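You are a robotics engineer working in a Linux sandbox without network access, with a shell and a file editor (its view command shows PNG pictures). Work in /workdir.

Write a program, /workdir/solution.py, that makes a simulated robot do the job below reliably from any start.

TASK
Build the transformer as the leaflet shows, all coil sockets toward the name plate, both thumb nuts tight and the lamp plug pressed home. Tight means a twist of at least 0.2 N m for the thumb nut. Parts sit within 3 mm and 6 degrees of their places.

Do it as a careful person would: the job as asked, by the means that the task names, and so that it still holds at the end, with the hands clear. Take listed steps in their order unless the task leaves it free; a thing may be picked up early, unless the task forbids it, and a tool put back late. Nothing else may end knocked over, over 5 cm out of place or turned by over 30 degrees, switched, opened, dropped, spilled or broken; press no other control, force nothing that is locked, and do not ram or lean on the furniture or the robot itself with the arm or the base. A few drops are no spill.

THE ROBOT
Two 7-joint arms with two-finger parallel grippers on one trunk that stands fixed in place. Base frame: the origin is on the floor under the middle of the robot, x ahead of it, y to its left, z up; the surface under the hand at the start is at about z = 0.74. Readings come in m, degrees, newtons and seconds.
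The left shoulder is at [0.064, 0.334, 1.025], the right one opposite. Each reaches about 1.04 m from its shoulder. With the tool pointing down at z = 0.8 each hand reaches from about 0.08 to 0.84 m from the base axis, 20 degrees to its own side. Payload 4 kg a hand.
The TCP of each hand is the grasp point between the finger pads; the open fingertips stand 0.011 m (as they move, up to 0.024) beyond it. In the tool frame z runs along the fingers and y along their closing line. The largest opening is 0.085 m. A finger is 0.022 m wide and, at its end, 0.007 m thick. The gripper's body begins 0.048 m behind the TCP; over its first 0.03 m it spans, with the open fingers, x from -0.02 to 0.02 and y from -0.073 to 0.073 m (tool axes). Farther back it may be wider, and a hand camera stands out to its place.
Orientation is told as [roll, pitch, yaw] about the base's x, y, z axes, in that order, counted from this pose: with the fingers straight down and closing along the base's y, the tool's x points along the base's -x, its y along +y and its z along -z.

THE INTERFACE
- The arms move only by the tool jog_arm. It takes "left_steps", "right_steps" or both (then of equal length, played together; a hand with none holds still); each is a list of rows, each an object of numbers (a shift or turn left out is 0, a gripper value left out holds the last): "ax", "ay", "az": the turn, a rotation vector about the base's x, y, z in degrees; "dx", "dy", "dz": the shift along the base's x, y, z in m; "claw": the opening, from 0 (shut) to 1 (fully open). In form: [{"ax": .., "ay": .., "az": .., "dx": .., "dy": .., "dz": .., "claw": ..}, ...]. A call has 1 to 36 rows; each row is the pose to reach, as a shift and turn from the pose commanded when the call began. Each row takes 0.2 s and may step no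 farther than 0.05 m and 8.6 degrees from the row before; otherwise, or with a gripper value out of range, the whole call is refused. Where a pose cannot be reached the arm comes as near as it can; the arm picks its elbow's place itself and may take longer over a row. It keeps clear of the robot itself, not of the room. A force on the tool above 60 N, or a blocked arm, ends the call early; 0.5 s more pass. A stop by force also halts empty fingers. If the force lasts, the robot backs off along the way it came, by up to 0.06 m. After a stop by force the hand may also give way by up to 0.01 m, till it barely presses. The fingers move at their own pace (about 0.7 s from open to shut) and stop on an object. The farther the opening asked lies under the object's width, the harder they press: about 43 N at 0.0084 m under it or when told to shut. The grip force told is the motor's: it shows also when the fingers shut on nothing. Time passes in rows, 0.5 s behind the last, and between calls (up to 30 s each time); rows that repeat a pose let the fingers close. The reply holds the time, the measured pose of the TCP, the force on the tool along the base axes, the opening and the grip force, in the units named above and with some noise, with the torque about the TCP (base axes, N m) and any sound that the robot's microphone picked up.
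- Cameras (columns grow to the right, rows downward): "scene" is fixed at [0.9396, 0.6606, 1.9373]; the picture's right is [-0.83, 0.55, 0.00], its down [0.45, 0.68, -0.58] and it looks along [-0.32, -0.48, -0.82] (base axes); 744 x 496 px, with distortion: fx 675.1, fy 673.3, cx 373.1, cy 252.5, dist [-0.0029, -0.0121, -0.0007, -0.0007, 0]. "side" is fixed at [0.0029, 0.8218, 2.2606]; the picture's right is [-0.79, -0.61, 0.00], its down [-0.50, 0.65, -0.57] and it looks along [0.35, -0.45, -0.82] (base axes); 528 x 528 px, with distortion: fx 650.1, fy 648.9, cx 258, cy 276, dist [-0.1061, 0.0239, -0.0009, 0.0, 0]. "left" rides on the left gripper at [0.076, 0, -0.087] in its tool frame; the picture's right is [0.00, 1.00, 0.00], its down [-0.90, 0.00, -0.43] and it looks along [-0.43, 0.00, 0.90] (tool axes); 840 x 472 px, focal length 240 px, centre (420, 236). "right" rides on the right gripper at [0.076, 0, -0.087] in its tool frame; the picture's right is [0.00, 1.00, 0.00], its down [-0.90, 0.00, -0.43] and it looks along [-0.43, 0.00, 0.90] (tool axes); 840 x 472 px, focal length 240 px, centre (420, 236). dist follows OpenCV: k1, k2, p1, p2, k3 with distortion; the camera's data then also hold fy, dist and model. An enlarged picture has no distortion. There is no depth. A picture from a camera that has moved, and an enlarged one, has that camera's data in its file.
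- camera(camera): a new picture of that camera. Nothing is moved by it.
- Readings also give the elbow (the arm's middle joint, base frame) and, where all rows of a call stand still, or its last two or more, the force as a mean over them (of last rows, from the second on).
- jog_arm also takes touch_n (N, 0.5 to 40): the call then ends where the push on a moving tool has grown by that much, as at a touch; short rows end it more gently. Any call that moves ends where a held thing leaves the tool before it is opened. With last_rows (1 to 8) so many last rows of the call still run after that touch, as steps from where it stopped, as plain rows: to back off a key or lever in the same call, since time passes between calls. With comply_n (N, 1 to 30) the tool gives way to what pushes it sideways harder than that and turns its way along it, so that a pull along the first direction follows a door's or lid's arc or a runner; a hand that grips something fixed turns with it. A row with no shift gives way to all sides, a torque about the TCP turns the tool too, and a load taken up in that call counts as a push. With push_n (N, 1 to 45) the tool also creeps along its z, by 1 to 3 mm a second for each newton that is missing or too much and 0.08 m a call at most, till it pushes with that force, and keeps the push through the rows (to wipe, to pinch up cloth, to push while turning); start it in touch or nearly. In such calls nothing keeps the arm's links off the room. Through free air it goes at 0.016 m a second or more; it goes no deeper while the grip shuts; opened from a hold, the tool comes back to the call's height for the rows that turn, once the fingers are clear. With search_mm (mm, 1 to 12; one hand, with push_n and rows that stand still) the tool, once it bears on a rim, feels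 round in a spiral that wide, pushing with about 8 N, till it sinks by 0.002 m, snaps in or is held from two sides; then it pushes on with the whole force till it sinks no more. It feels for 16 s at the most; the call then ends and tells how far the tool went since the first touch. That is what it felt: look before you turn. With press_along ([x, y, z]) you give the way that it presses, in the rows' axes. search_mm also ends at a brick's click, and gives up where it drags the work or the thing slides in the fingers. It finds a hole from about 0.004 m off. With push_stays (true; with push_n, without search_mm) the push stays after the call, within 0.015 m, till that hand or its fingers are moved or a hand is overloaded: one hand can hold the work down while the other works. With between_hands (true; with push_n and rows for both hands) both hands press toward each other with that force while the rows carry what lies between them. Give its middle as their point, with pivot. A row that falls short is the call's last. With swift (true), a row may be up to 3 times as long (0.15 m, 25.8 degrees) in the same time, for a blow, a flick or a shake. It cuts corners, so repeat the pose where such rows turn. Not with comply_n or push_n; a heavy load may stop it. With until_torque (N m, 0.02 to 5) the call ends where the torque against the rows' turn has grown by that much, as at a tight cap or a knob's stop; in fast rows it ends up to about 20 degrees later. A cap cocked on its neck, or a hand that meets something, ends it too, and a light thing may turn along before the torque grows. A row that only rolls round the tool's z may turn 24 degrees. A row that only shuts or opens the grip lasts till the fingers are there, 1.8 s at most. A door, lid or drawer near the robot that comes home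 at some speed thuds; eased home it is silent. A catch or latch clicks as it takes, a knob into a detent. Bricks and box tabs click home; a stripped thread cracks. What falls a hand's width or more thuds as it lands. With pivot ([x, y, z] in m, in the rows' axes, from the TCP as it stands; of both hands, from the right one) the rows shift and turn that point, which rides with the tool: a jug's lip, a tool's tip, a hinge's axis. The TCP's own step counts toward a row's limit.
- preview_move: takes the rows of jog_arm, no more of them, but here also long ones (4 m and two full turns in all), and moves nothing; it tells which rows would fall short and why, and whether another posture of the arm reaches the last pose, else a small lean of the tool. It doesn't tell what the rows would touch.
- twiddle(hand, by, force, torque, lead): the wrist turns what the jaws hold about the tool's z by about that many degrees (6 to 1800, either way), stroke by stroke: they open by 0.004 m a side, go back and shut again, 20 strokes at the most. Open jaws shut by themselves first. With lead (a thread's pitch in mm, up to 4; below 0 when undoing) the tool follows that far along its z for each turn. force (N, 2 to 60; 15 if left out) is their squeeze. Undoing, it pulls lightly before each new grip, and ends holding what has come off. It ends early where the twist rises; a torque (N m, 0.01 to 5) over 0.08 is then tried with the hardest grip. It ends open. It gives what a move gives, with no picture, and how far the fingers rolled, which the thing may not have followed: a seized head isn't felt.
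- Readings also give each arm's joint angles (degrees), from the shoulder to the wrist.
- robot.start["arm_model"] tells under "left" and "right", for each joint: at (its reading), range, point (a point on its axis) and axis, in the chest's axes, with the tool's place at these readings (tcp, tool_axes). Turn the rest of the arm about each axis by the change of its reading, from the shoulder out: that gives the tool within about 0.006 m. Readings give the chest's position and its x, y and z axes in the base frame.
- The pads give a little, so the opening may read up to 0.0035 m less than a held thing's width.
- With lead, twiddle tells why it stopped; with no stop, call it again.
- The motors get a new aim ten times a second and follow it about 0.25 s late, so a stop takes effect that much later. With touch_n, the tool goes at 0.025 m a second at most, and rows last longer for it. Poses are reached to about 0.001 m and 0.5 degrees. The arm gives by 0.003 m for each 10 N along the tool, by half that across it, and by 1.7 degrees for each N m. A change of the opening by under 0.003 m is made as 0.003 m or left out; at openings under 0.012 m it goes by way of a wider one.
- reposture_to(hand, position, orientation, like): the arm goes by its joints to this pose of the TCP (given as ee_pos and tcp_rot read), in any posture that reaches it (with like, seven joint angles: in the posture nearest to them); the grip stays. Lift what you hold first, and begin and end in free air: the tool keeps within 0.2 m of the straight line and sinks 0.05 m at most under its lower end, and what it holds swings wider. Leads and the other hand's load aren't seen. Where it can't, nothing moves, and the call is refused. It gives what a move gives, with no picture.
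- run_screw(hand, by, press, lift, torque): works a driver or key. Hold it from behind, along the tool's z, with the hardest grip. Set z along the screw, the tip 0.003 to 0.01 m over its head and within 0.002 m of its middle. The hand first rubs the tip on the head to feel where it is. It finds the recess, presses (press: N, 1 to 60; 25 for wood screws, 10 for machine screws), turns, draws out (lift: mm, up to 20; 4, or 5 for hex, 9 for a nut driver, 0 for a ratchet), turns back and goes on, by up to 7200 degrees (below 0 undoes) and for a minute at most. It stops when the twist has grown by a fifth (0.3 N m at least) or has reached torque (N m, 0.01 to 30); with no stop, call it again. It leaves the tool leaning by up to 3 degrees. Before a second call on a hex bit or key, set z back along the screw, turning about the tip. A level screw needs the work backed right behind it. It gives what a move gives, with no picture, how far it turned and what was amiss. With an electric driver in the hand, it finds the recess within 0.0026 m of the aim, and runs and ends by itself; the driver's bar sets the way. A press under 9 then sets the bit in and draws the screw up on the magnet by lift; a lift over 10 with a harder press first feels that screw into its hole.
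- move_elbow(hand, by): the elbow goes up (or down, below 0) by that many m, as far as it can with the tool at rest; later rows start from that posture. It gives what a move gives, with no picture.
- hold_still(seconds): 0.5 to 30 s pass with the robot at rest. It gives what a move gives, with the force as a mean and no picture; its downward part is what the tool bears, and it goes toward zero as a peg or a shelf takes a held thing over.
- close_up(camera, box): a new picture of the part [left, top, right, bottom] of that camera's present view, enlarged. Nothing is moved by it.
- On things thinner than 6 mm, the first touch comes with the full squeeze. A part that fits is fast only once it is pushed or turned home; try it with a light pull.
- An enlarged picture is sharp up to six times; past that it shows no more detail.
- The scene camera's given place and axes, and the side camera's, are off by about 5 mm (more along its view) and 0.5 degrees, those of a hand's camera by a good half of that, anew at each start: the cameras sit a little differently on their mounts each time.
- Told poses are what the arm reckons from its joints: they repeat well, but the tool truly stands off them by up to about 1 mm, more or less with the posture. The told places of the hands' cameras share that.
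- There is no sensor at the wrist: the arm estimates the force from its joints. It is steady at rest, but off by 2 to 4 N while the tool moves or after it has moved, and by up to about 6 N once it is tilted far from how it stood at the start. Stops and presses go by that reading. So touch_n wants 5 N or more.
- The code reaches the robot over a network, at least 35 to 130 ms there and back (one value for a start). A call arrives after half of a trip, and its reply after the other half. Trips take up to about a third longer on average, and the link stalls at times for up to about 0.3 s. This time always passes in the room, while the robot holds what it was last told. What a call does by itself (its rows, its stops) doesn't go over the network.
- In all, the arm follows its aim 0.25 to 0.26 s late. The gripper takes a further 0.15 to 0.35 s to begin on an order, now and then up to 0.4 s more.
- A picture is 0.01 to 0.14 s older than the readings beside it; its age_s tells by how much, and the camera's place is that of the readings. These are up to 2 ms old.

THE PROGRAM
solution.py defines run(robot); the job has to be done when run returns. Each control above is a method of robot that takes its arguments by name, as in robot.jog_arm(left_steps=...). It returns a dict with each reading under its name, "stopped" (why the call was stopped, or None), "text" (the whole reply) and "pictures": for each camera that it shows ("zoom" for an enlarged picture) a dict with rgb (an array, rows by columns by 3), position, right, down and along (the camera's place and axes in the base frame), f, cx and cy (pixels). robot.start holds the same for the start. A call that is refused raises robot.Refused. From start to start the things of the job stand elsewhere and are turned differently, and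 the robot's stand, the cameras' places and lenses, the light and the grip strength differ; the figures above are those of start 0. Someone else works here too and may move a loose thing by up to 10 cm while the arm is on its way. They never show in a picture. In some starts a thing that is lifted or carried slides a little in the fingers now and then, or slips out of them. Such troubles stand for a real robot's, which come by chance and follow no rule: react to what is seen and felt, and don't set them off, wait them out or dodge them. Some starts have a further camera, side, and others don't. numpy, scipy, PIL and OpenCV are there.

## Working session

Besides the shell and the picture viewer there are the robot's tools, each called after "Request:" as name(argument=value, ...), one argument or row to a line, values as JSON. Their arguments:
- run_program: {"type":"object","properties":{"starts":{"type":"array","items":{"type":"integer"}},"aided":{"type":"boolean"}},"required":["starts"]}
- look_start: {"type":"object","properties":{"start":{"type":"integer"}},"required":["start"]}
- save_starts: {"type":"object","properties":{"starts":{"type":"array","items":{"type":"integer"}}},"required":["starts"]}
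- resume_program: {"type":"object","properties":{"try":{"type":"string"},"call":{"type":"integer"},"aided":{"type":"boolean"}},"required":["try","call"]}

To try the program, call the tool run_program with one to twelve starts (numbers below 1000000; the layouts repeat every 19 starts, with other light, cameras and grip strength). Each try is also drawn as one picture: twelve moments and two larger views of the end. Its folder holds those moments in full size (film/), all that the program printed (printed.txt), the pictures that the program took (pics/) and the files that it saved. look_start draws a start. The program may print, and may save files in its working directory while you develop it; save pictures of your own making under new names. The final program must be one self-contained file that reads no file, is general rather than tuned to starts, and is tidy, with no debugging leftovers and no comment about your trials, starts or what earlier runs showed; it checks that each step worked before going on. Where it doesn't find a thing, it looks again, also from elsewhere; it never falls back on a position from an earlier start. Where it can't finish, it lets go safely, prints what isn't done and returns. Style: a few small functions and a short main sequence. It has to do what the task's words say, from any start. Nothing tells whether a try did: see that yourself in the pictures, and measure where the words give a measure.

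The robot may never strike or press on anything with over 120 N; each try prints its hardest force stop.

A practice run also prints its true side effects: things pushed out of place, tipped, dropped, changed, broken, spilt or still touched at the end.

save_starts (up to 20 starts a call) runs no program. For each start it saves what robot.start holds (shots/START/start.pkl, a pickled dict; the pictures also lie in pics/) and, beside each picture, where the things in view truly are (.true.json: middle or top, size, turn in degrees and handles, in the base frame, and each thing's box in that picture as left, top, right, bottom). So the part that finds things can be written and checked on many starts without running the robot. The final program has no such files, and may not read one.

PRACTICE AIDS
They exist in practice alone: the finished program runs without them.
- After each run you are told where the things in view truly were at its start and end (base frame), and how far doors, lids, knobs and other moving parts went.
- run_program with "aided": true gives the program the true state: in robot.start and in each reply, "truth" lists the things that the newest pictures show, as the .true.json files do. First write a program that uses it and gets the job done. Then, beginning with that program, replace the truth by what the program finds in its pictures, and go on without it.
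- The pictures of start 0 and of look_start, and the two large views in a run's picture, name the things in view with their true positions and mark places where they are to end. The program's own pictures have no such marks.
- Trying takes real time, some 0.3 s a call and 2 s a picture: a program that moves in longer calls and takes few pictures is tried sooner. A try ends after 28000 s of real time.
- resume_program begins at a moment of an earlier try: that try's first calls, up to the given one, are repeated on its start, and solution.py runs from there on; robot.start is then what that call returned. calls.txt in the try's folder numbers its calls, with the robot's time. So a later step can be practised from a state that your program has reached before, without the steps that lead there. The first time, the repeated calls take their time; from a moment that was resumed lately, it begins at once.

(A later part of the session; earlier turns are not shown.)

```bash
cd /workdir && cat src/3_vision.py
```

```text
# ---------------------------------------------------------------- measuring by edges

Sight = namedtuple("Sight", "view shape place covers")
TICK = 0.1


def camera_pose(picture):
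    pose = frame(picture["position"])
    pose[:3, :3] = Rotation.from_matrix(np.c_[picture["right"], picture["down"], picture["along"]]).as_matrix()
    return pose


class View:
    """A picture of a hand's camera, with the true pose of that camera and of the hand."""

    def __init__(self, picture, mount, gap):
        self.rgb, self.f = np.asarray(picture["rgb"], np.float32), picture["f"]
        self.centre = np.array([picture["cx"], picture["cy"]]) - 0.5
        self.hand = camera_pose(picture) @ inv(CAMERA)
        self.pose = self.hand @ mount
        self.fingers = (hand(gap), self.hand)
        shade = cv2.GaussianBlur(np.log(self.rgb + 25), (0, 0), 0.8)
        self.tone = 2 * shade - shade.mean(2, keepdims=True)

    def pixels(self, points):
        local = carry(inv(self.pose), points)
        return self.f * local[..., :2] / np.maximum(local[..., 2:], 0.01) + self.centre

    def on_level(self, pixels, z):
        """Where the rays through these pixels meet a level plane."""
        rays = np.concatenate([(pixels - self.centre) / self.f, np.ones_like(pixels[..., :1])], -1) @ self.pose[:3, :3].T
        return self.pose[:3, 3] + rays * (z - self.pose[2, 3]) / np.minimum(rays[..., 2:], -1e-3)


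def trace(sight, x, reach):
    """For each edge point in view: how it moves across its edge with x (mm), and the picture's edges around it."""
    view, shape, place, covers = sight
    pose, eye = place(x), view.pose[:3, 3]
    seen = np.flatnonzero(shape.seen_from(carry(inv(pose), eye)))
    for cover, at in covers:
        seen = seen[~cover.hides(carry(inv(at) @ pose, shape.points[seen]), carry(inv(at), eye))]
    spots = view.pixels(carry(pose, shape.points[seen]))
    inside = ((spots > 4) & (spots < np.array(view.rgb.shape[1::-1]) - 5)).all(1)
    points, tangents, spots = shape.points[seen[inside]], shape.tangents[seen[inside]], spots[inside]
    ticks = np.arange(-reach, reach + TICK / 2, TICK)
    if not len(points):
        return np.zeros((0, len(x))), np.zeros((0, len(ticks)))
    along = unit(view.pixels(carry(pose, points + 0.1 * MM * tangents)) - spots)
    across, scale = along @ [[0, -1], [1, 0]], view.f * MM / carry(inv(view.pose) @ pose, points)[:, 2:]
    slopes = np.array([((view.pixels(carry(place(x + 0.01 * e), points)) - spots) * across / scale).sum(1) / 0.01
                       for e in np.eye(len(x))]).T
    width = round(max(shape.grain, 1.5 / np.median(scale)) / TICK)
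    offsets = (np.arange(len(ticks) + 2 * width - 1) - width + 0.5) * TICK - reach
    lines = spots[:, None] + (across * scale)[:, None] * offsets[:, None]
    profiles = sum(cv2.remap(view.tone, (lines + aside * (along * scale)[:, None]).astype(np.float32), None,
                             cv2.INTER_LINEAR, borderMode=cv2.BORDER_REPLICATE) for aside in (-0.5, 0, 0.5)) / 3
    sums = np.pad(np.cumsum(profiles, 1), ((0, 0), (1, 0), (0, 0)))
    steps = np.linalg.norm(sums[:, 2 * width:] - 2 * sums[:, width:-width] + sums[:, :-2 * width], axis=2) / width
    peaks = steps == maximum_filter1d(steps, 2 * (width // 2) + 1, axis=1)
    peaks[:, [0, -1]] = False
    return slopes, peaks * steps**2 / (steps**2 + 0.15**2)


def gather(sights, x, reach):
    slopes, ridges = zip(*(trace(sight, x, reach) for sight in sights))
    return np.vstack(slopes), np.vstack(ridges)


def search(sights, x, spread):
    """The x near the given one that puts most edge points on edges of the pictures."""
    reach = 12
    slopes, ridges = gather(sights, x, reach)
    if len(slopes) < 20:
        return x
    keep = slice(None, None, 1 + len(slopes) // 350)
    slopes, ridges, random = slopes[keep], ridges[keep], np.random.default_rng(0)
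    blur = int(np.clip(np.median(np.linalg.norm(slopes * spread, axis=1)) / 8, 0.2, 0.6) / TICK) * 2 + 1
    ridges = np.pad(uniform_filter1d(maximum_filter1d(ridges, blur, axis=1), blur, axis=1), ((0, 0), (1, 1)))
    tries = random.normal(size=(4000, len(x))) * spread
    for scatter in (0.25, 0.1, 0.04, 0):
        ticks = np.clip(np.rint((tries @ slopes.T + reach) / TICK).astype(int) + 1, 0, ridges.shape[1] - 1)
        scores = ridges[np.arange(len(slopes)), ticks].mean(1) - 0.003 * ((tries / spread)**2).sum(1)
        best = tries[np.argsort(-scores)[:40]]
        tries = np.vstack([best, np.repeat(best, 25, 0) + random.normal(size=(1000, len(x))) * spread * scatter])
    return x + best[0]


def settle(sights, x, spread, slacks=(0.6, 0.4, 0.25, 0.2)):
    """Pulls the edge points onto the nearest edges; gives x and the share of the points that lie on one."""
    for slack in slacks:
        reach = round(3 * slack, 1)
        slopes, ridges = gather(sights, x, reach)
        if len(slopes) < 20:
            return x, 0.0
        ticks = np.arange(ridges.shape[1]) * TICK - reach
        pulls = ridges * np.exp(-0.5 * (ticks / slack)**2)
        weights = pulls.max(1) * 30 * len(sights) / len(slopes) / 0.1**2
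        x = x + np.linalg.solve(slopes.T * weights @ slopes + np.diag(1 / spread**2),
                                slopes.T @ (weights * ticks[pulls.argmax(1)]) - x / spread**2)
    return x, ridges[:, abs(ticks) < 0.35].max(1).mean()


def fit(sights, spread):
    """Finds the x that lays the shapes' edges on the pictures', starting from 0 with this spread."""
    spread = np.asarray(spread, float)
    x = search(sights, np.zeros(len(spread)), spread)
    return settle(sights, search(sights, x, np.minimum(spread, spread / 4 + 0.2)), spread)


def fit_pose(view, shape, pose, spread, covers=(), axes=LEVEL):
    """Fits a shape whose pose is given in these axes, free to shift (mm) along and turn about them by the spread."""
    def moved(x):
        return nudged(pose @ frame(shape.middle), x) @ frame(-shape.middle)

    x, quality = fit([Sight(view, shape, lambda x: axes @ moved(x), [view.fingers, *covers])], spread)
    return moved(x), quality


def best_fit(view, shape, guesses, spread, covers=()):
    return max((fit_pose(view, shape, guess, spread, covers) for guess in guesses), key=lambda result: result[1])


# ---------------------------------------------------------------- finding by colour

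REGION = np.array([(0.03, 0, 0), (0.37, 0.53, 0)])  # middle and half size of the work area, from the base


def silhouette(view, things, corner=(0, 0), size=None):
    mask = np.zeros(view.rgb.shape[:2] if size is None else size, np.uint8)
    for shape, pose in things:
        for hull in shape.hulls:
            points = carry(pose, hull)
            if carry(inv(view.pose), points)[:, 2].min() > 0.01:
                outline = cv2.convexHull(np.rint((view.pixels(points) - corner) * 16).astype(np.int32))
                cv2.fillConvexPoly(mask, outline, 1, shift=4)
    return mask


def grown(mask, pixels):
    return cv2.dilate(mask.astype(np.uint8), np.ones((2 * pixels + 1,) * 2, np.uint8)) > 0


def open_table(view, base, things):
    """The pixels that show the table round the base, with neither the fingers nor these things before it."""
    rows, columns = view.rgb.shape[:2]
    points = view.on_level(np.dstack(np.mgrid[1.5:rows:4, 1.5:columns:4][::-1]), base[2, 3])
    shut = (abs(points - base[:3, 3] - REGION[0]) > REGION[1])[..., :2].any(2)
    for shape, pose in [view.fingers, *things]:
        shut |= shape.hides(carry(inv(pose), points.reshape(-1, 3)), carry(inv(pose), view.pose[:3, 3])).reshape(shut.shape)
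    return ~grown(cv2.resize(shut.astype(np.uint8), (columns, rows), interpolation=cv2.INTER_NEAREST), 3)


def colour_masks(view, area):
    """Sorts the pixels of an area by colour; midway between the blue mat and the wood counts as neutral."""
    shade = np.log(cv2.GaussianBlur(view.rgb, (0, 0), 0.7) + 3)
    table = shade[area & (abs(shade @ [-0.5, 1, -0.5]) < 0.15)]
    warmth = table @ [1, 0, -1]
    cold, warm = np.percentile(warmth, [5, 85])
    shade -= (np.median(table[warmth < cold + 0.15], 0) + np.median(table[abs(warmth - warm) < 0.15], 0)) / 2
    warmth, green, light = shade @ [1, 0, -1], shade @ [-0.5, 1, -0.5], shade.mean(2)
    neutral, copper = (warmth > -0.25) & (warmth < 0.22) & (abs(green) < 0.15), (warmth > 0.95) & (green < 0.15)
    masks = {"red": (warmth > 0.4) & (green < -0.2), "green": (warmth < 0.3) & (green > 0.2),
             "yellow": (warmth > 0.6) & (green > 0.2), "light": neutral & (light > 0.12),
             "tan": (warmth > 0.58) & (warmth < 1.1) & (abs(green - 0.06) < 0.1) & (light > -0.6),
             "grey": (warmth > -0.3) & (warmth < 0.22) & (abs(green) < 0.15),
             "dark": neutral & (light < 0.05) | (light < -0.55) & (abs(warmth - 0.25) < 0.5) & (abs(green) < 0.15)}
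    for colour in ("red", "green", "yellow"):
        masks[colour] |= copper & grown(masks[colour], 12)
    return {colour: cv2.morphologyEx((mask & area).astype(np.uint8), cv2.MORPH_OPEN, np.ones((3, 3)))
            for colour, mask in masks.items()}


def match_outline(view, mask, blob, shape, pose):
    """Slides a shape's silhouette over a blob; gives how well it is filled and ringed by other colours, and where."""
    middle = carry(pose, shape.middle)
    spots = view.pixels(carry(pose, np.vstack(shape.hulls)))
    corner = np.floor(spots.min(0)) - 5
    size = (np.ceil(spots.max(0)) + 6 - corner).astype(int)
    inner = silhouette(view, [(shape, pose)], corner, size[::-1]) > 0
    inner &= ~grown(~inner, 1) | (np.indices(inner.shape).sum(0) % 2 == 0)
    ring = grown(inner, 4) & ~grown(inner, 1)
    low = blob[:2] - size // 2
    window = cv2.getRectSubPix(mask, tuple((blob[2:4] + size).tolist()), tuple((low + (blob[2:4] + size - 1) / 2).tolist()))
    _, score, _, best = cv2.minMaxLoc(cv2.matchTemplate(window, np.float32(inner / inner.sum() - ring / ring.sum()), cv2.TM_CCORR))
    return score, frame(view.on_level(view.pixels(middle) + low + best - corner, middle[2]) - middle) @ pose


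def spot(view, mask, kind, table):
    """The poses (score, pose) at which a thing of this kind would explain a blob of its colour."""
    shape, found = kind.shape, []
    _, _, blobs, centres = cv2.connectedComponentsWithStats(mask)
    mask = np.pad(mask[1:-1, 1:-1], 1).astype(np.float32)
    yaws = np.arange(0, 360 / max(1, len(kind.twins)), 7.5 if len(kind.twins) < 3 else 90)
    for blob, centre in zip(blobs[1:], centres[1:]):
        for rest in kind.rests:
            at = view.on_level(centre, lying(shape, rest, table * Z, 0)[2] @ [*shape.middle, 1]) * [1, 1, 0] + table * Z
            if 0.3 < blob[4] / max(1, silhouette(view, [(shape, lying(shape, rest, at, 0))]).sum()) < 8:
                found.append(max((match_outline(view, mask, blob, shape, lying(shape, rest, at, yaw)) for yaw in yaws),
                                 key=lambda match: match[0]))
    return found


def agreement(looks, kind, pose):
    """How well a thing at this pose is filled by its colour and ringed by others, in all these pictures."""
    counts = np.zeros(4)
    for view, area, masks in looks:
        inner = silhouette(view, [(kind.shape, pose)]) > 0
        parts = inner & area, grown(inner, 4) & ~grown(inner, 1) & area
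        counts += [masks[kind.colour][part].sum() for part in parts] + [part.sum() for part in parts]
    return counts[0] / (counts[2] + 30) - counts[1] / (counts[3] + 30)


def sheet_foot(view, mask, table):
    """The length and the pose of the edge that a large light sheet turns to the robot."""
    outlines = cv2.findContours(mask, cv2.RETR_EXTERNAL, cv2.CHAIN_APPROX_SIMPLE)[0]
    sheets = cv2.drawContours(np.zeros_like(mask), outlines, -1, 1, cv2.FILLED)
    sheets = cv2.findNonZero(cv2.morphologyEx(sheets, cv2.MORPH_OPEN, np.ones((25, 25))))
    if sheets is None:
        return 0, None
    corners = view.on_level(cv2.convexHull(sheets)[:, 0].astype(float), table)
    lines = [frame(a, (heading(b - a) - 90) * Z) for a, b in zip(corners, np.roll(corners, -1, 0))]
    line = max(lines, key=lambda line: line[0, 0] > 0.9 and np.ptp(along_foot(line, corners)))
    ends = along_foot(line, corners)
    return np.ptp(ends) * (line[0, 0] > 0.9), line @ frame((ends.min() + ends.max()) / 2 * Y, 90 * X)


def along_foot(line, corners):
    local = carry(inv(line), corners)
    return local[local[:, 0] < 0.012, 1]
```

```bash
cd /workdir && cat src/4_arm.py src/5_bench.py
```

```text
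# ---------------------------------------------------------------- the arms

UPPER_ARM, FOREARM, WRIST = 0.421, 0.314, 0.3095
SPAN = UPPER_ARM + FOREARM - 0.006
TABLE = 0.74


class Arm:
    def __init__(self, robot, name, side):
        self.robot, self.name, self.side, self.state = robot, name, side, robot.start
        self.shoulder = np.add(robot.start["chest position"], robot.start["arm_model"][name]["point"][1])
        self.wide = robot.start["pictures"][name]
        self.bias = (camera_pose(self.wide) @ inv(CAMERA))[:3, 3] - self.read("ee_pos")
        self.mount = CAMERA
        self.base = frame((0.6, 0, TABLE))  # where this arm reckons the transformer's base; at first only where to look
        self.home = tool((0.3, 0.5 * side, TABLE + 0.31), 180)

    def read(self, key):
        return np.array(self.state[f"{self.name}_{key}"], float)

    @property
    def pose(self):
        turn = Rotation.from_euler("xyz", self.read("tcp_rot"), degrees=True).as_rotvec(degrees=True)
        return frame(self.read("ee_pos") + self.bias, turn) @ DOWN

    @property
    def gap(self):
        return float(self.read("finger_gap"))

    @property
    def parked(self):
        return apart(self.pose, self.home)[0] < 0.02

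    def grips(self, width):
        return self.read("finger_force") > 8 and -0.004 < self.gap - width < 0.002

    def to_wrist(self, pose):
        return carry(pose, -WRIST * Z) - self.shoulder

    def posture(self, pose):
        """The joint angles for a pose, with the elbow up."""
        line = self.to_wrist(pose)
        span = np.clip(np.linalg.norm(line), 0.2, SPAN)
        elbow = np.arccos((span**2 - UPPER_ARM**2 - FOREARM**2) / (2 * UPPER_ARM * FOREARM))
        lift, elbow = np.degrees([np.arccos(unit(line)[2]) - np.arcsin(FOREARM * np.sin(elbow) / span), elbow])
        wrist = inv(frame(turn=heading(line) * Z) @ frame(turn=(lift + elbow) * Y)) @ pose
        roll, bend, spin = heading(wrist[:2, 2]), np.degrees(np.arccos(wrist[2, 2])), -heading(wrist[2, :2])
        return np.array([-self.side * heading(line), lift, 0, elbow, self.side * roll, bend, self.side * spin])

    def reaches(self, pose):
        roll, bend, spin = abs(self.posture(pose)[4:])
        return 0.28 < np.linalg.norm(self.to_wrist(pose)) < SPAN and roll < 110 and 15 < bend < 112 and spin < 168

    def drawn_in(self, pose):
        """The pose, moved level toward the shoulder as far as needed to be within reach."""
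        line = self.to_wrist(pose)
        excess = np.linalg.norm(line[:2]) - np.sqrt(SPAN**2 - line[2]**2)
        return frame(-max(excess, 0) * unit(line * [1, 1, 0])) @ pose

    def line(self, start, goal, step=0.04):
        """Poses on the straight way to the goal, turning the way round that the wrist can take."""
        ends = []
        for pose in (start, goal):
            yaw, outward = heading(pose[:, 1]) - 90, heading(self.to_wrist(pose))
            lean = turn_of(inv(tool(pose[:3, 3], yaw)) @ pose)
            ends.append(np.r_[pose[:3, 3], outward + wrap(yaw + 180 - outward) - 180, lean])
        change = ends[1] - ends[0]
        if abs(wrap(change[3])) < 20:
            change[3] = wrap(change[3])
        count = int(max(np.linalg.norm(change[:3]) / step, np.linalg.norm(change[3:]) / 7.5)) + 1
        between = ends[0] + np.outer(np.arange(1, count + 1) / count, change)
        return [tool(p[:3], p[3]) @ frame(turn=p[4:]) for p in between]

    def arch(self, start, goal, height):
        """Poses up to a height, across and down to the goal."""
        corners = [start] + [raised(pose, max(0, height - pose[2, 3])) for pose in (start, goal)] + [goal]
        return [self.drawn_in(pose) for a, b in zip(corners, corners[1:]) for pose in self.line(a, b, 0.03)]

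    def call(self, control, **arguments):
        self.state = getattr(self.robot, control)(**arguments)
        return self.state["stopped"]

    def play(self, poses, gap=None, **options):
        """Plays poses as rows; tells why the robot stopped, if it did."""
        for first in range(0, len(poses), 22):
            start, rows = poses[first - 1] if first else self.pose, []
            for pose in poses[first:first + 22]:
                move = np.r_[pose[:3, 3] - start[:3, 3], turn_of(pose @ inv(start))]
                rows.append(dict(zip(("dx", "dy", "dz", "ax", "ay", "az"), move.tolist())))
                if gap is not None:
                    rows[-1]["claw"] = float(np.clip(gap / OPEN, 0, 1))
            if self.call("jog_arm", **{self.name + "_steps": rows}, **options):
                break
        return self.state["stopped"]

    def follow(self, poses, gap=None):
        """Goes through free air and makes sure that it got there."""
        stopped = self.play(poses + poses[-1:] * 3, gap)
        distance, angle = apart(self.pose, poses[-1])
        if stopped or distance > 0.006 or angle > 2.5:
            raise Setback(f"the {self.name} hand didn't get through: {stopped or 'it fell short'}")

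    def go(self, goal, step=0.03):
        self.follow([self.drawn_in(pose) for pose in self.line(self.pose, goal, step)])

    def set_gap(self, gap):
        self.play([self.pose] * 4, gap)

    def straighten(self, goal):
        """Goes to a pose high in free air by the joints, so as to arrive with the elbow up."""
        angles = Rotation.from_matrix((goal @ DOWN)[:3, :3]).as_euler("xyz", degrees=True)
        self.call("reposture_to", hand=self.name, position=(goal[:3, 3] - self.bias).tolist(),
                  orientation=angles.tolist(), like=self.posture(goal).tolist())

    def look(self, points=None):
        """A picture of this hand's camera, enlarged on these points if there are any."""
        if points is None:
            return View(self.robot.camera(camera=self.name)["pictures"][self.name], self.mount, self.gap)
        wide, local = self.wide, carry(inv(self.pose @ self.mount), points)
        size = np.array(wide["rgb"].shape[1::-1])
        spots = np.clip(wide["f"] * local[:, :2] / np.maximum(local[:, 2:], 0.01) + [wide["cx"], wide["cy"]], 0, size)
        half = size / 2 * np.clip(((np.ptp(spots, axis=0) + 30) / size).max(), 1 / 6, 0.8)
        middle = np.clip((spots.min(0) + spots.max(0)) / 2, half, size - half)
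        reply = self.robot.close_up(camera=self.name, box=[int(edge) for edge in (*middle - half, *middle + half)])
        return View(reply["pictures"]["zoom"], self.mount, self.gap)


# ---------------------------------------------------------------- the bench

ON_TABLE = (4, 4, 0.3, 0.1, 0.1, 5)
MARGIN = 0.02


class Bench:
    """What is known of the table: what is built on the base, and where the other things lie."""

    def __init__(self, robot):
        self.arms = [Arm(robot, "left", 1), Arm(robot, "right", -1)]
        self.built = {}  # poses in the base's axes
        self.loose = {}
        self.leaflet = self.holder = None
        self.held = None  # the name and the grasp of the part in a hand

    def standing(self, arm):
        """The base and what is built on it."""
        return [(BASE.shape, arm.base)] + [(STEPS[name].kind.shape, arm.base @ pose) for name, pose in self.built.items()]

    def things(self, arm, without=None):
        others = [(LEAFLET, self.leaflet), (HOLDER.shape, self.holder)]
        others += [(STEPS[name].kind.shape, pose) for name, pose in self.loose.items() if name != without]
        return self.standing(arm) + [(shape, pose) for shape, pose in others if pose is not None]

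    def room(self, arm, pose, gap, load):
        """The free space round the hand and round its load, a list of (shape, pose in the hand)."""
        things = self.things(arm)
        return min(clearance(shape, pose @ hold, things, arm.base[2, 3]) for shape, hold in [(hand(gap), LEVEL), *load])

    def clear(self, arm, pose, gap=OPEN, load=()):
        """The pose, raised till the hand is well clear of everything."""
        for up in np.arange(0, 0.3, 0.005):
            if self.room(arm, arm.drawn_in(raised(pose, up)), gap, load) > MARGIN:
                return arm.drawn_in(raised(pose, up))
        raise Setback(f"the {arm.name} hand has no room")

    def travel(self, arm, goal, gap=None, load=()):
        """Takes the hand up, over everything on the way and down to the goal; the other hand makes way first."""
        for other in self.arms:
            if other is not arm:
                self.park(other)
        self.cross(arm, goal, gap, load)

    def park(self, arm):
        if not arm.parked:
            self.cross(arm, arm.home, OPEN, ())

    def cross(self, arm, goal, gap, load):
        start, end = (self.clear(arm, pose, gap or arm.gap, load) for pose in (arm.pose, goal))
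        if start[2, 3] > arm.pose[2, 3]:
            arm.go(start, 0.015)
        for height in np.arange(min(start[2, 3], end[2, 3]), arm.base[2, 3] + 0.4, 0.02):
            path = arm.arch(start, end, height)
            if all(self.room(arm, pose, gap or arm.gap, load) > MARGIN - 0.003 for pose in path[::-1]):
                return arm.follow(path + [arm.drawn_in(pose) for pose in arm.line(end, goal, 0.015)], gap)
        raise Setback(f"the {arm.name} hand has no free way")


def colour_looks(views, base, things):
    areas = [open_table(view, base, things) for view in views]
    return [(view, area, colour_masks(view, area)) for view, area in zip(views, areas) if area.sum() > 5000]


def sightings(looks, kind, table):
    """The places where a thing of this kind may lie, each with a score of up to 1."""
    return [((score + agreement(looks, kind, pose)) / 2, pose)
            for view, _, masks in looks for score, pose in spot(view, masks[kind.colour], kind, table)]


def overlook(bench, arm, aside=0.17):
    """Wide pictures of the near and the far half of the table on this arm's side."""
    views = []
    for ahead, pitch in ((0.46, 0), (0.66, 15)):
        bench.travel(arm, tool((ahead, aside * arm.side, arm.base[2, 3] + 0.3), 180, pitch), OPEN)
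        views.append(arm.look())
    return views


def find_base(bench, arm, views):
    table = arm.base[2, 3]
    feet = [sheet_foot(view, masks["light"], table) for view, _, masks in colour_looks(views, arm.base, [])]
    length, leaflet = max(feet, key=lambda foot: foot[0])
    if length > (0.15 if bench.leaflet is None else 0.39):
        bench.leaflet = leaflet
    found = sightings(colour_looks(views, arm.base, bench.things(arm)[1:]), BASE, table)
    score, pose = max(found, key=lambda sighting: sighting[0], default=(0, None))
    if score < 0.55:
        raise Setback("the base isn't seen")
    arm.base = pose


def calibrate(bench, arm):
    """Measures how the camera sits on the hand and where the base is, from the finger pads and the base."""
    shots = []
    for yaw in (90, -90):
        bench.travel(arm, tool(arm.base[:3, 3] + (-0.03, 0, 0.2), yaw), OPEN)
        shots += [(arm.look(carry(arm.pose @ PAD_AXES, PADS.skin)), PADS), (arm.look(carry(arm.base, BASE.shape.skin)), BASE.shape)]

    def sight(view, shape):
        def place(x):
            pose = view.hand @ PAD_AXES if shape is PADS else nudged(arm.base, x[6:])
            return view.pose @ inv(view.hand @ nudged(arm.mount, x[:6])) @ pose

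        view.pose = view.hand @ arm.mount
        return Sight(view, shape, place, [] if shape is PADS else [view.fingers])

    def refine(some, spread):
        x, quality = fit([sight(*shot) for shot in some], spread)
        arm.mount, arm.base = nudged(arm.mount, x[:6]), nudged(arm.base, x[6:])
        return quality

    refine(shots[::2], (4, 4, 4, 0.3, 0.3, 0.3) + (0.01,) * 6)
    arm.base = fit_pose(sight(*shots[1]).view, BASE.shape, arm.base, (7, 7, 2, 0.1, 0.1, 4))[0]
    if refine(shots, (1, 1, 1, 0.4, 0.4, 0.4, 2, 2, 2, 0.1, 0.1, 0.6)) < 0.3:
        raise Setback("the base can't be measured")


def find_parts(bench, arm, views):
    """Shares out what the pictures show among the parts that are not yet built in, and the lamp's holder."""
    table, found = arm.base[2, 3], {}
    looks = colour_looks(views, arm.base, bench.standing(arm) + [(LEAFLET, bench.leaflet)] * (bench.leaflet is not None))
    kinds = {name: step.kind for name, step in STEPS.items() if name not in bench.built} | {"holder": HOLDER}
    offers = [(score, name, pose) for name, kind in kinds.items() for score, pose in sightings(looks, kind, table)]
    for score, name, pose in sorted(offers, key=lambda offer: -offer[0]):
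        taken = [(kinds[other].shape, place) for other, place in found.items()]
        if score > 0.4 and name not in found and clearance(kinds[name].shape, pose, taken) > 0:
            found[name] = pose
    if "right nut" in found and "left nut" in found:
        found["right nut"], found["left nut"] = sorted((found["left nut"], found["right nut"]), key=lambda pose: pose[1, 3])
    bench.holder = found.pop("holder", bench.holder)
    bench.loose = found


def look_again(bench, aside):
    arms = sorted(bench.arms, key=lambda arm: arm.parked)
    find_parts(bench, arms[0], [view for arm in arms for view in overlook(bench, arm, aside)])


def base_as_seen(bench, arm, view, covers):
    """The base's pose by this picture of it and of what is built on it."""
    things = bench.standing(arm)

    def sight(shape, pose):
        others = [view.fingers, *covers] + [thing for thing in things if thing[0] is not shape]
        return Sight(view, shape, lambda x: nudged(arm.base, x) @ inv(arm.base) @ pose, others)

    return nudged(arm.base, fit([sight(*thing) for thing in things], (0.6, 0.6, 0.4, 0.08, 0.08, 0.15))[0])


def take_stock(bench):
    """Finds the base, sets both cameras by it, and finds the parts."""
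    views = []
    for arm in bench.arms:
        arm.straighten(arm.home)
    for arm in bench.arms:
        own = overlook(bench, arm)
        find_base(bench, arm, own)
        calibrate(bench, arm)
        for view in own:
            view.pose = view.hand @ arm.mount
        views += own
    find_parts(bench, arm, views)
```

```bash
cd /workdir && cat src/6_plan.py src/7_work.py
```

```text
# ---------------------------------------------------------------- choosing grasps

Grasp = namedtuple("Grasp", "arm pose hold width")  # the hand's pose, and the part's pose in the hand
BITE = 0.008  # how far the fingertips reach past a pinch
# Styles of grasp: the pitch about the closing line, the lean out of the pads' plane, and the least height of the
# fingers over the table. The greater height clears the base's plate.
SQUARE = [(pitch, 0, 0.002) for pitch in (0, 10, -10, 20, -20, 30, -30, 45, -45, 60, -60)] + [(0, 0, 0.0135)]
LEANING = [(pitch, lean, floor) for pitch, _, floor in SQUARE for lean in (0, 8, -8, 16, -16)]


def grasps(bench, name, pose, styles):
    """The ways within reach to take a part that lies at this pose, the plainest first."""
    kind, found = STEPS[name].kind, []
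    top = carry(pose, kind.shape.skin)[:, 2].max()
    for arm, (point, axis, width), turn in product(bench.arms, kind.pinches, (90, -90)):
        line, table = pose[:3, :3] @ axis, arm.base[2, 3]
        for pitch, lean, floor in styles if abs(line[2]) < 0.3 else ():
            square, leant = (tool(carry(pose, point), heading(line) + turn, pitch) @ frame(turn=angle * X)
                             @ frame((BITE - fingertip(width)) * Z) for angle in (0, lean))
            lift = max(0, floor - clearance(hand(width), leant, [], table))
            at = raised(leant, lift)
            if lift < floor + 0.006 and top > table + floor + 0.003 and arm.reaches(at) and arm.reaches(raised(at, 0.03)):
                way, angle = apart(arm.pose, at)
                cost = abs(pitch) / 20 + abs(lean) / 4 + floor * 100 + (width != kind.pinches[0][2]) + way + angle / 500
                found.append((cost, Grasp(arm, at, inv(raised(square, lift)) @ pose, width)))
    return [grasp for _, grasp in sorted(found, key=lambda entry: entry[0])]


def opening(bench, name, grasp, part, at):
    """How wide the hand can open round a part and on its way down to it; None if there is no room."""
    things = bench.things(grasp.arm, name) + [(STEPS[name].kind.shape, part)]
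    for gap in (min(OPEN, grasp.width + 0.018), grasp.width + 0.008):
        if all(clearance(hand(gap), raised(at, up), things) > (gap - grasp.width) / 8 for up in (0, 0.015, 0.04)):
            return gap


def can_put(bench, name, grasp, goal, slide=0):
    at = goal @ inv(grasp.hold)
    return (at[2, 2] < -0.45 and grasp.arm.reaches(at) and grasp.arm.reaches(raised(at, slide * MM + 0.015))
            and clearance(hand(grasp.width), at, [], grasp.arm.base[2, 3]) > 0.001 and opening(bench, name, grasp, goal, at))


def seat_for(bench, name, grasp):
    """The part's pose in its seat, turned so that this grasp can put it there; None if it can't."""
    step, arm = STEPS[name], grasp.arm
    seats = [arm.base @ seat_of(name) @ twin for twin in step.kind.twins]
    for seat in sorted(seats, key=lambda seat: abs(arm.posture(seat @ inv(grasp.hold))[6])):
        if (step.kind is not NUT or grasp.hold[2, 2] < -0.995) and can_put(bench, name, grasp, seat, step.slide):
            return seat


def direct_plan(bench, name, pose):
    for grasp in grasps(bench, name, pose, SQUARE):
        seat = seat_for(bench, name, grasp)
        if seat is not None and opening(bench, name, grasp, pose, grasp.pose):
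            return grasp, seat


def stages(bench, name):
    """Poses on free spots before the base in which a part may be laid down, the nearest first."""
    base, kind = bench.arms[0].base, STEPS[name].kind
    shape = kind.shape
    post = Shape([], bulk=[rod(0, 0, np.hypot(*(shape.high - shape.low)[:2]) / 2 / MM, 0, 60)])
    offsets = sorted(product(np.arange(-0.25, 0.01, 0.04), np.arange(-0.32, 0.33, 0.04)), key=lambda offset: np.hypot(*offset))
    places = [base[:3, 3] + (*offset, 0) for offset in offsets]
    places = [at for at in places if clearance(post, frame(at), bench.things(bench.arms[0], name)) > 0.025]
    return [lying(shape, rest, at, yaw) for rest in kind.rests for at in places[:12:2] for yaw in range(0, 360, 45)]


def plan(bench, name):
    """How to take a part and where to: its seat, or else a free spot from which it can be taken there."""
    pose = bench.loose[name]
    direct = direct_plan(bench, name, pose)
    if direct:
        return direct
    spots = stages(bench, name)
    leads_on = lru_cache(None)(lambda index: direct_plan(bench, name, spots[index]))
    for grasp in grasps(bench, name, pose, LEANING):
        if opening(bench, name, grasp, pose, grasp.pose):
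            for index, stage in enumerate(spots):
                if can_put(bench, name, grasp, stage) and leads_on(index):
                    return grasp, stage
    raise Setback(f"the {name} can't be taken as it lies")


# ---------------------------------------------------------------- handling parts

IN_HAND = (2, 0.3, 2, 0.4, 4, 0.4)
GUIDED, LAID = (0.2, 0.2, 2, 0.3, 0.5, 2), (2, 2, 0.1, 0.1, 0.1, 2)
FRONTAL = 15  # the hand's yaw with its camera on the name plate's side
GOOD_FIT = 0.3
TWIST = 0.35


def inspect(bench, arm, name):
    """Measures a loose part from close by."""
    shape, pose = STEPS[name].kind.shape, bench.loose[name]
    view = arm.look(carry(pose, shape.middle + 1.3 * (shape.skin - shape.middle)))
    about = frame(carry(pose, shape.middle))
    guesses = [about @ frame(turn=yaw * Z) @ inv(about) @ pose for yaw in (0, 90, 180, 270)]
    pose, quality = best_fit(view, shape, guesses, ON_TABLE, bench.things(arm, name))
    if quality < GOOD_FIT:
        raise Setback(f"the {name} isn't where it was")
    bench.loose[name] = pose


def lower(arm, goal, force=10):
    """Brings the hand down till it is at the goal or is held back; tells by how much it is still too high."""
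    near = raised(goal, np.clip(arm.pose[2, 3] - goal[2, 3], 0, 0.005))
    arm.play(arm.line(arm.pose, near, 0.004) + arm.line(near, goal, 0.0015) + [goal] * 2, touch_n=force)
    return arm.pose[2, 3] - goal[2, 3]


def push_down(arm, force, rows, **options):
    arm.play([arm.pose] * rows, push_n=force, press_along=[0, 0, -1], **options)


def rise(arm, by):
    arm.go(raised(arm.pose, by), 0.01)


def measure_hold(name, grasp, view, spread=IN_HAND):
    """How the part sits in the fingers."""
    hold, quality = fit_pose(view, STEPS[name].kind.shape, grasp.hold, spread, axes=view.hand)
    if quality < GOOD_FIT:
        raise Setback(f"the {name} isn't seen in the fingers")
    return grasp._replace(hold=hold)


def pick(bench, name):
    """Takes a part from the table; gives the grasp and the pose that it is to be put in."""
    grasp, goal = plan(bench, name)
    for _ in range(3):
        watcher = grasp
        bench.travel(grasp.arm, bench.clear(grasp.arm, raised(grasp.pose, 0.07)), OPEN)
        inspect(bench, grasp.arm, name)
        grasp, goal = plan(bench, name)
        if grasp.arm is watcher.arm and apart(grasp.pose, watcher.pose)[1] < 30:
            break
    arm, pose = grasp.arm, bench.loose[name]
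    bench.travel(arm, raised(grasp.pose, 0.035), opening(bench, name, grasp, pose, grasp.pose))
    if lower(arm, grasp.pose) > 0.002:
        raise Setback(f"the fingers met something on the way to the {name}")
    arm.set_gap(grasp.width - 0.011)
    if not arm.grips(grasp.width):
        raise Setback(f"the fingers didn't close on the {name}")
    grasp = measure_hold(name, grasp, arm.look(carry(pose, STEPS[name].kind.shape.skin)))
    bench.held = name, grasp
    del bench.loose[name]
    rise(arm, 0.025)
    return grasp, goal


def release(bench, arm):
    arm.set_gap(min(OPEN, arm.gap + 0.009))
    bench.held = None
    rise(arm, 0.05)


def lay_down(bench, name, grasp, goal):
    """Puts the held part on the table."""
    arm, at = grasp.arm, goal @ inv(grasp.hold)
    bench.travel(arm, raised(at, 0.025), load=[(STEPS[name].kind.shape, grasp.hold)])
    lower(arm, raised(at, -0.001))
    release(bench, arm)
    bench.loose[name] = goal


def around(pose, shape, margin=0.05):
    """Points that a picture must hold to show a thing with its surroundings."""
    return carry(pose, np.vstack([shape.skin, shape.middle + margin * np.r_[np.eye(3), -np.eye(3)]]))


def footing(bench, arm, name, view, covers):
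    """The base's pose by this picture; for the plug, the pose that goes with the coil whose sockets take it."""
    if STEPS[name].kind is not PLUG:
        return base_as_seen(bench, arm, view, covers)
    others = [thing for thing in bench.standing(arm) if thing[0] is not YELLOW.shape] + covers
    coil, _ = fit_pose(view, YELLOW.shape, arm.base @ bench.built["yellow coil"], (1, 1, 0.5, 0.3, 0.5, 1.5), others)
    return coil @ inv(seat_of("yellow coil"))


def hover(bench, name, seat):
    """Brings the held part just over the way into its seat, by eye; gives the hand's pose with the part home."""
    grasp, step = bench.held[1], STEPS[name]
    arm, shape = grasp.arm, step.kind.shape
    bench.travel(arm, raised(seat @ inv(grasp.hold), step.slide * MM + 0.03), load=[(shape, grasp.hold)])
    view = arm.look(np.vstack([around(seat, shape), carry(arm.pose @ grasp.hold, shape.skin)]))
    grasp = measure_hold(name, grasp, view)
    bench.held = name, grasp
    at = footing(bench, arm, name, view, [(shape, view.hand @ grasp.hold)]) @ inv(arm.base) @ seat @ inv(grasp.hold)
    arm.go(raised(at, step.slide * MM + 0.006), 0.008)
    return at


def insert(bench, name, seat):
    """Slides the held part into its seat as far as a light push takes it, and lets go."""
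    grasp, step = bench.held[1], STEPS[name]
    arm = grasp.arm
    for _ in range(3):
        at = hover(bench, name, seat)
        end = raised(at, step.proud * MM)
        if lower(arm, raised(end, -0.002), 18) > 0.004 and arm.grips(grasp.width):
            push_down(arm, 15, 3, search_mm=4)
        if not arm.grips(grasp.width):
            raise Setback(f"the {name} slipped from the fingers")
        if arm.pose[2, 3] - end[2, 3] < 0.0025:
            return screw_down(bench, arm) if step.kind is NUT else release(bench, arm)
        rise(arm, at[2, 3] + step.slide * MM + 0.02 - arm.pose[2, 3])
    raise Setback(f"the {name} doesn't go into its place")


def screw_down(bench, arm):
    """Turns the nut between the fingers till it is tight."""
    bench.held = None
    for _ in range(6):
        stopped = arm.call("twiddle", hand=arm.name, by=900, lead=1, torque=TWIST)
        if stopped:
            break
    rise(arm, 0.05)
    if "torque asked for" not in (stopped or ""):
        raise Setback(f"the nut doesn't get tight: {stopped}")


def fetch(bench, name):
    """Takes a loose part to its seat, by way of free spots where it has to be taken anew."""
    for _ in range(5):
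        grasp, goal = pick(bench, name)
        if goal[2, 3] > grasp.arm.base[2, 3] + 0.011:
            return insert(bench, name, goal)
        lay_down(bench, name, grasp, goal)
    raise Setback(f"the {name} doesn't come to lie right")


def over(arm, name, pose, yaw, up):
    """The hand's pose over a part that sits on the base."""
    return raised(tool(carry(arm.base @ pose, STEPS[name].kind.shape.high * Z), yaw), up)


def see_in_seat(bench, name):
    """The arm that looked and the part's pose, in the base's axes, if it is in its seat or on the way in."""
    step, seat = STEPS[name], seat_of(name)
    arm, shape = min(bench.arms, key=lambda arm: arm.parked), step.kind.shape
    yaw = FRONTAL * arm.side if step.kind is PLUG else heading(arm.pose[:, 1]) - 90
    bench.travel(arm, bench.clear(arm, over(arm, name, seat, yaw, 0.055)), OPEN)
    view = arm.look(around(arm.base @ seat, shape))
    base = footing(bench, arm, name, view, [(shape, arm.base @ seat)])
    guesses = [base @ raised(seat, up * MM) for up in range(0, step.slide + 1, 5)]
    pose, quality = best_fit(view, shape, guesses, GUIDED if step.slide else LAID, bench.standing(arm))
    if quality < GOOD_FIT:
        raise Setback(f"the {name} isn't seen in its place")
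    return arm, inv(base) @ pose


def press_home(bench, arm, name, pose):
    """Presses on the plug's shoulders, with a finger on either side of the bulb."""
    gap = 0.018
    at = over(arm, name, pose, FRONTAL * arm.side, fingertip(gap))
    bench.travel(arm, raised(at, 0.03), gap)
    lower(arm, raised(at, -0.003), 6)
    for force in (15, 25, 35, 45):
        push_down(arm, force, 12)
    rise(arm, 0.04)


def build_in(bench, name):
    if name in bench.loose:
        fetch(bench, name)
    arm, pose = see_in_seat(bench, name)
    if STEPS[name].kind is PLUG:
        press_home(bench, arm, name, pose)
        arm, pose = see_in_seat(bench, name)
    off = inv(seat_of(name)) @ pose
    distance, angle = apart(LEVEL, off)
    if distance > 0.0025 or np.degrees(np.arccos(off[2, 2])) > 4:
        raise Setback(f"the {name} doesn't sit right")
    bench.built[name] = pose


def free_hands(bench):
    """Lays down what a hand still holds, and takes the hand up from where it is."""
    if bench.held and bench.held[1].arm.grips(bench.held[1].width):
        name, grasp = bench.held
        lay_down(bench, name, grasp, next(stage for stage in stages(bench, name) if can_put(bench, name, grasp, stage)))
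    for arm in bench.arms:
        if not arm.parked:
            release(bench, arm)


def persist(bench, name):
    """Builds a part in; after a setback it frees the hands, looks the table over and begins anew."""
    for aside in (0.17, 0.06, 0.28):
        try:
            return build_in(bench, name)
        except Setback as setback:
            print(f"{name}: {setback}")
            free_hands(bench)
            look_again(bench, aside)
    build_in(bench, name)


def run(robot):
    bench = Bench(robot)
    try:
        take_stock(bench)
        for name in STEPS:
            persist(bench, name)
    except Setback as setback:
        print("gave up:", setback)
        free_hands(bench)
    for arm in bench.arms:
        bench.park(arm)
```

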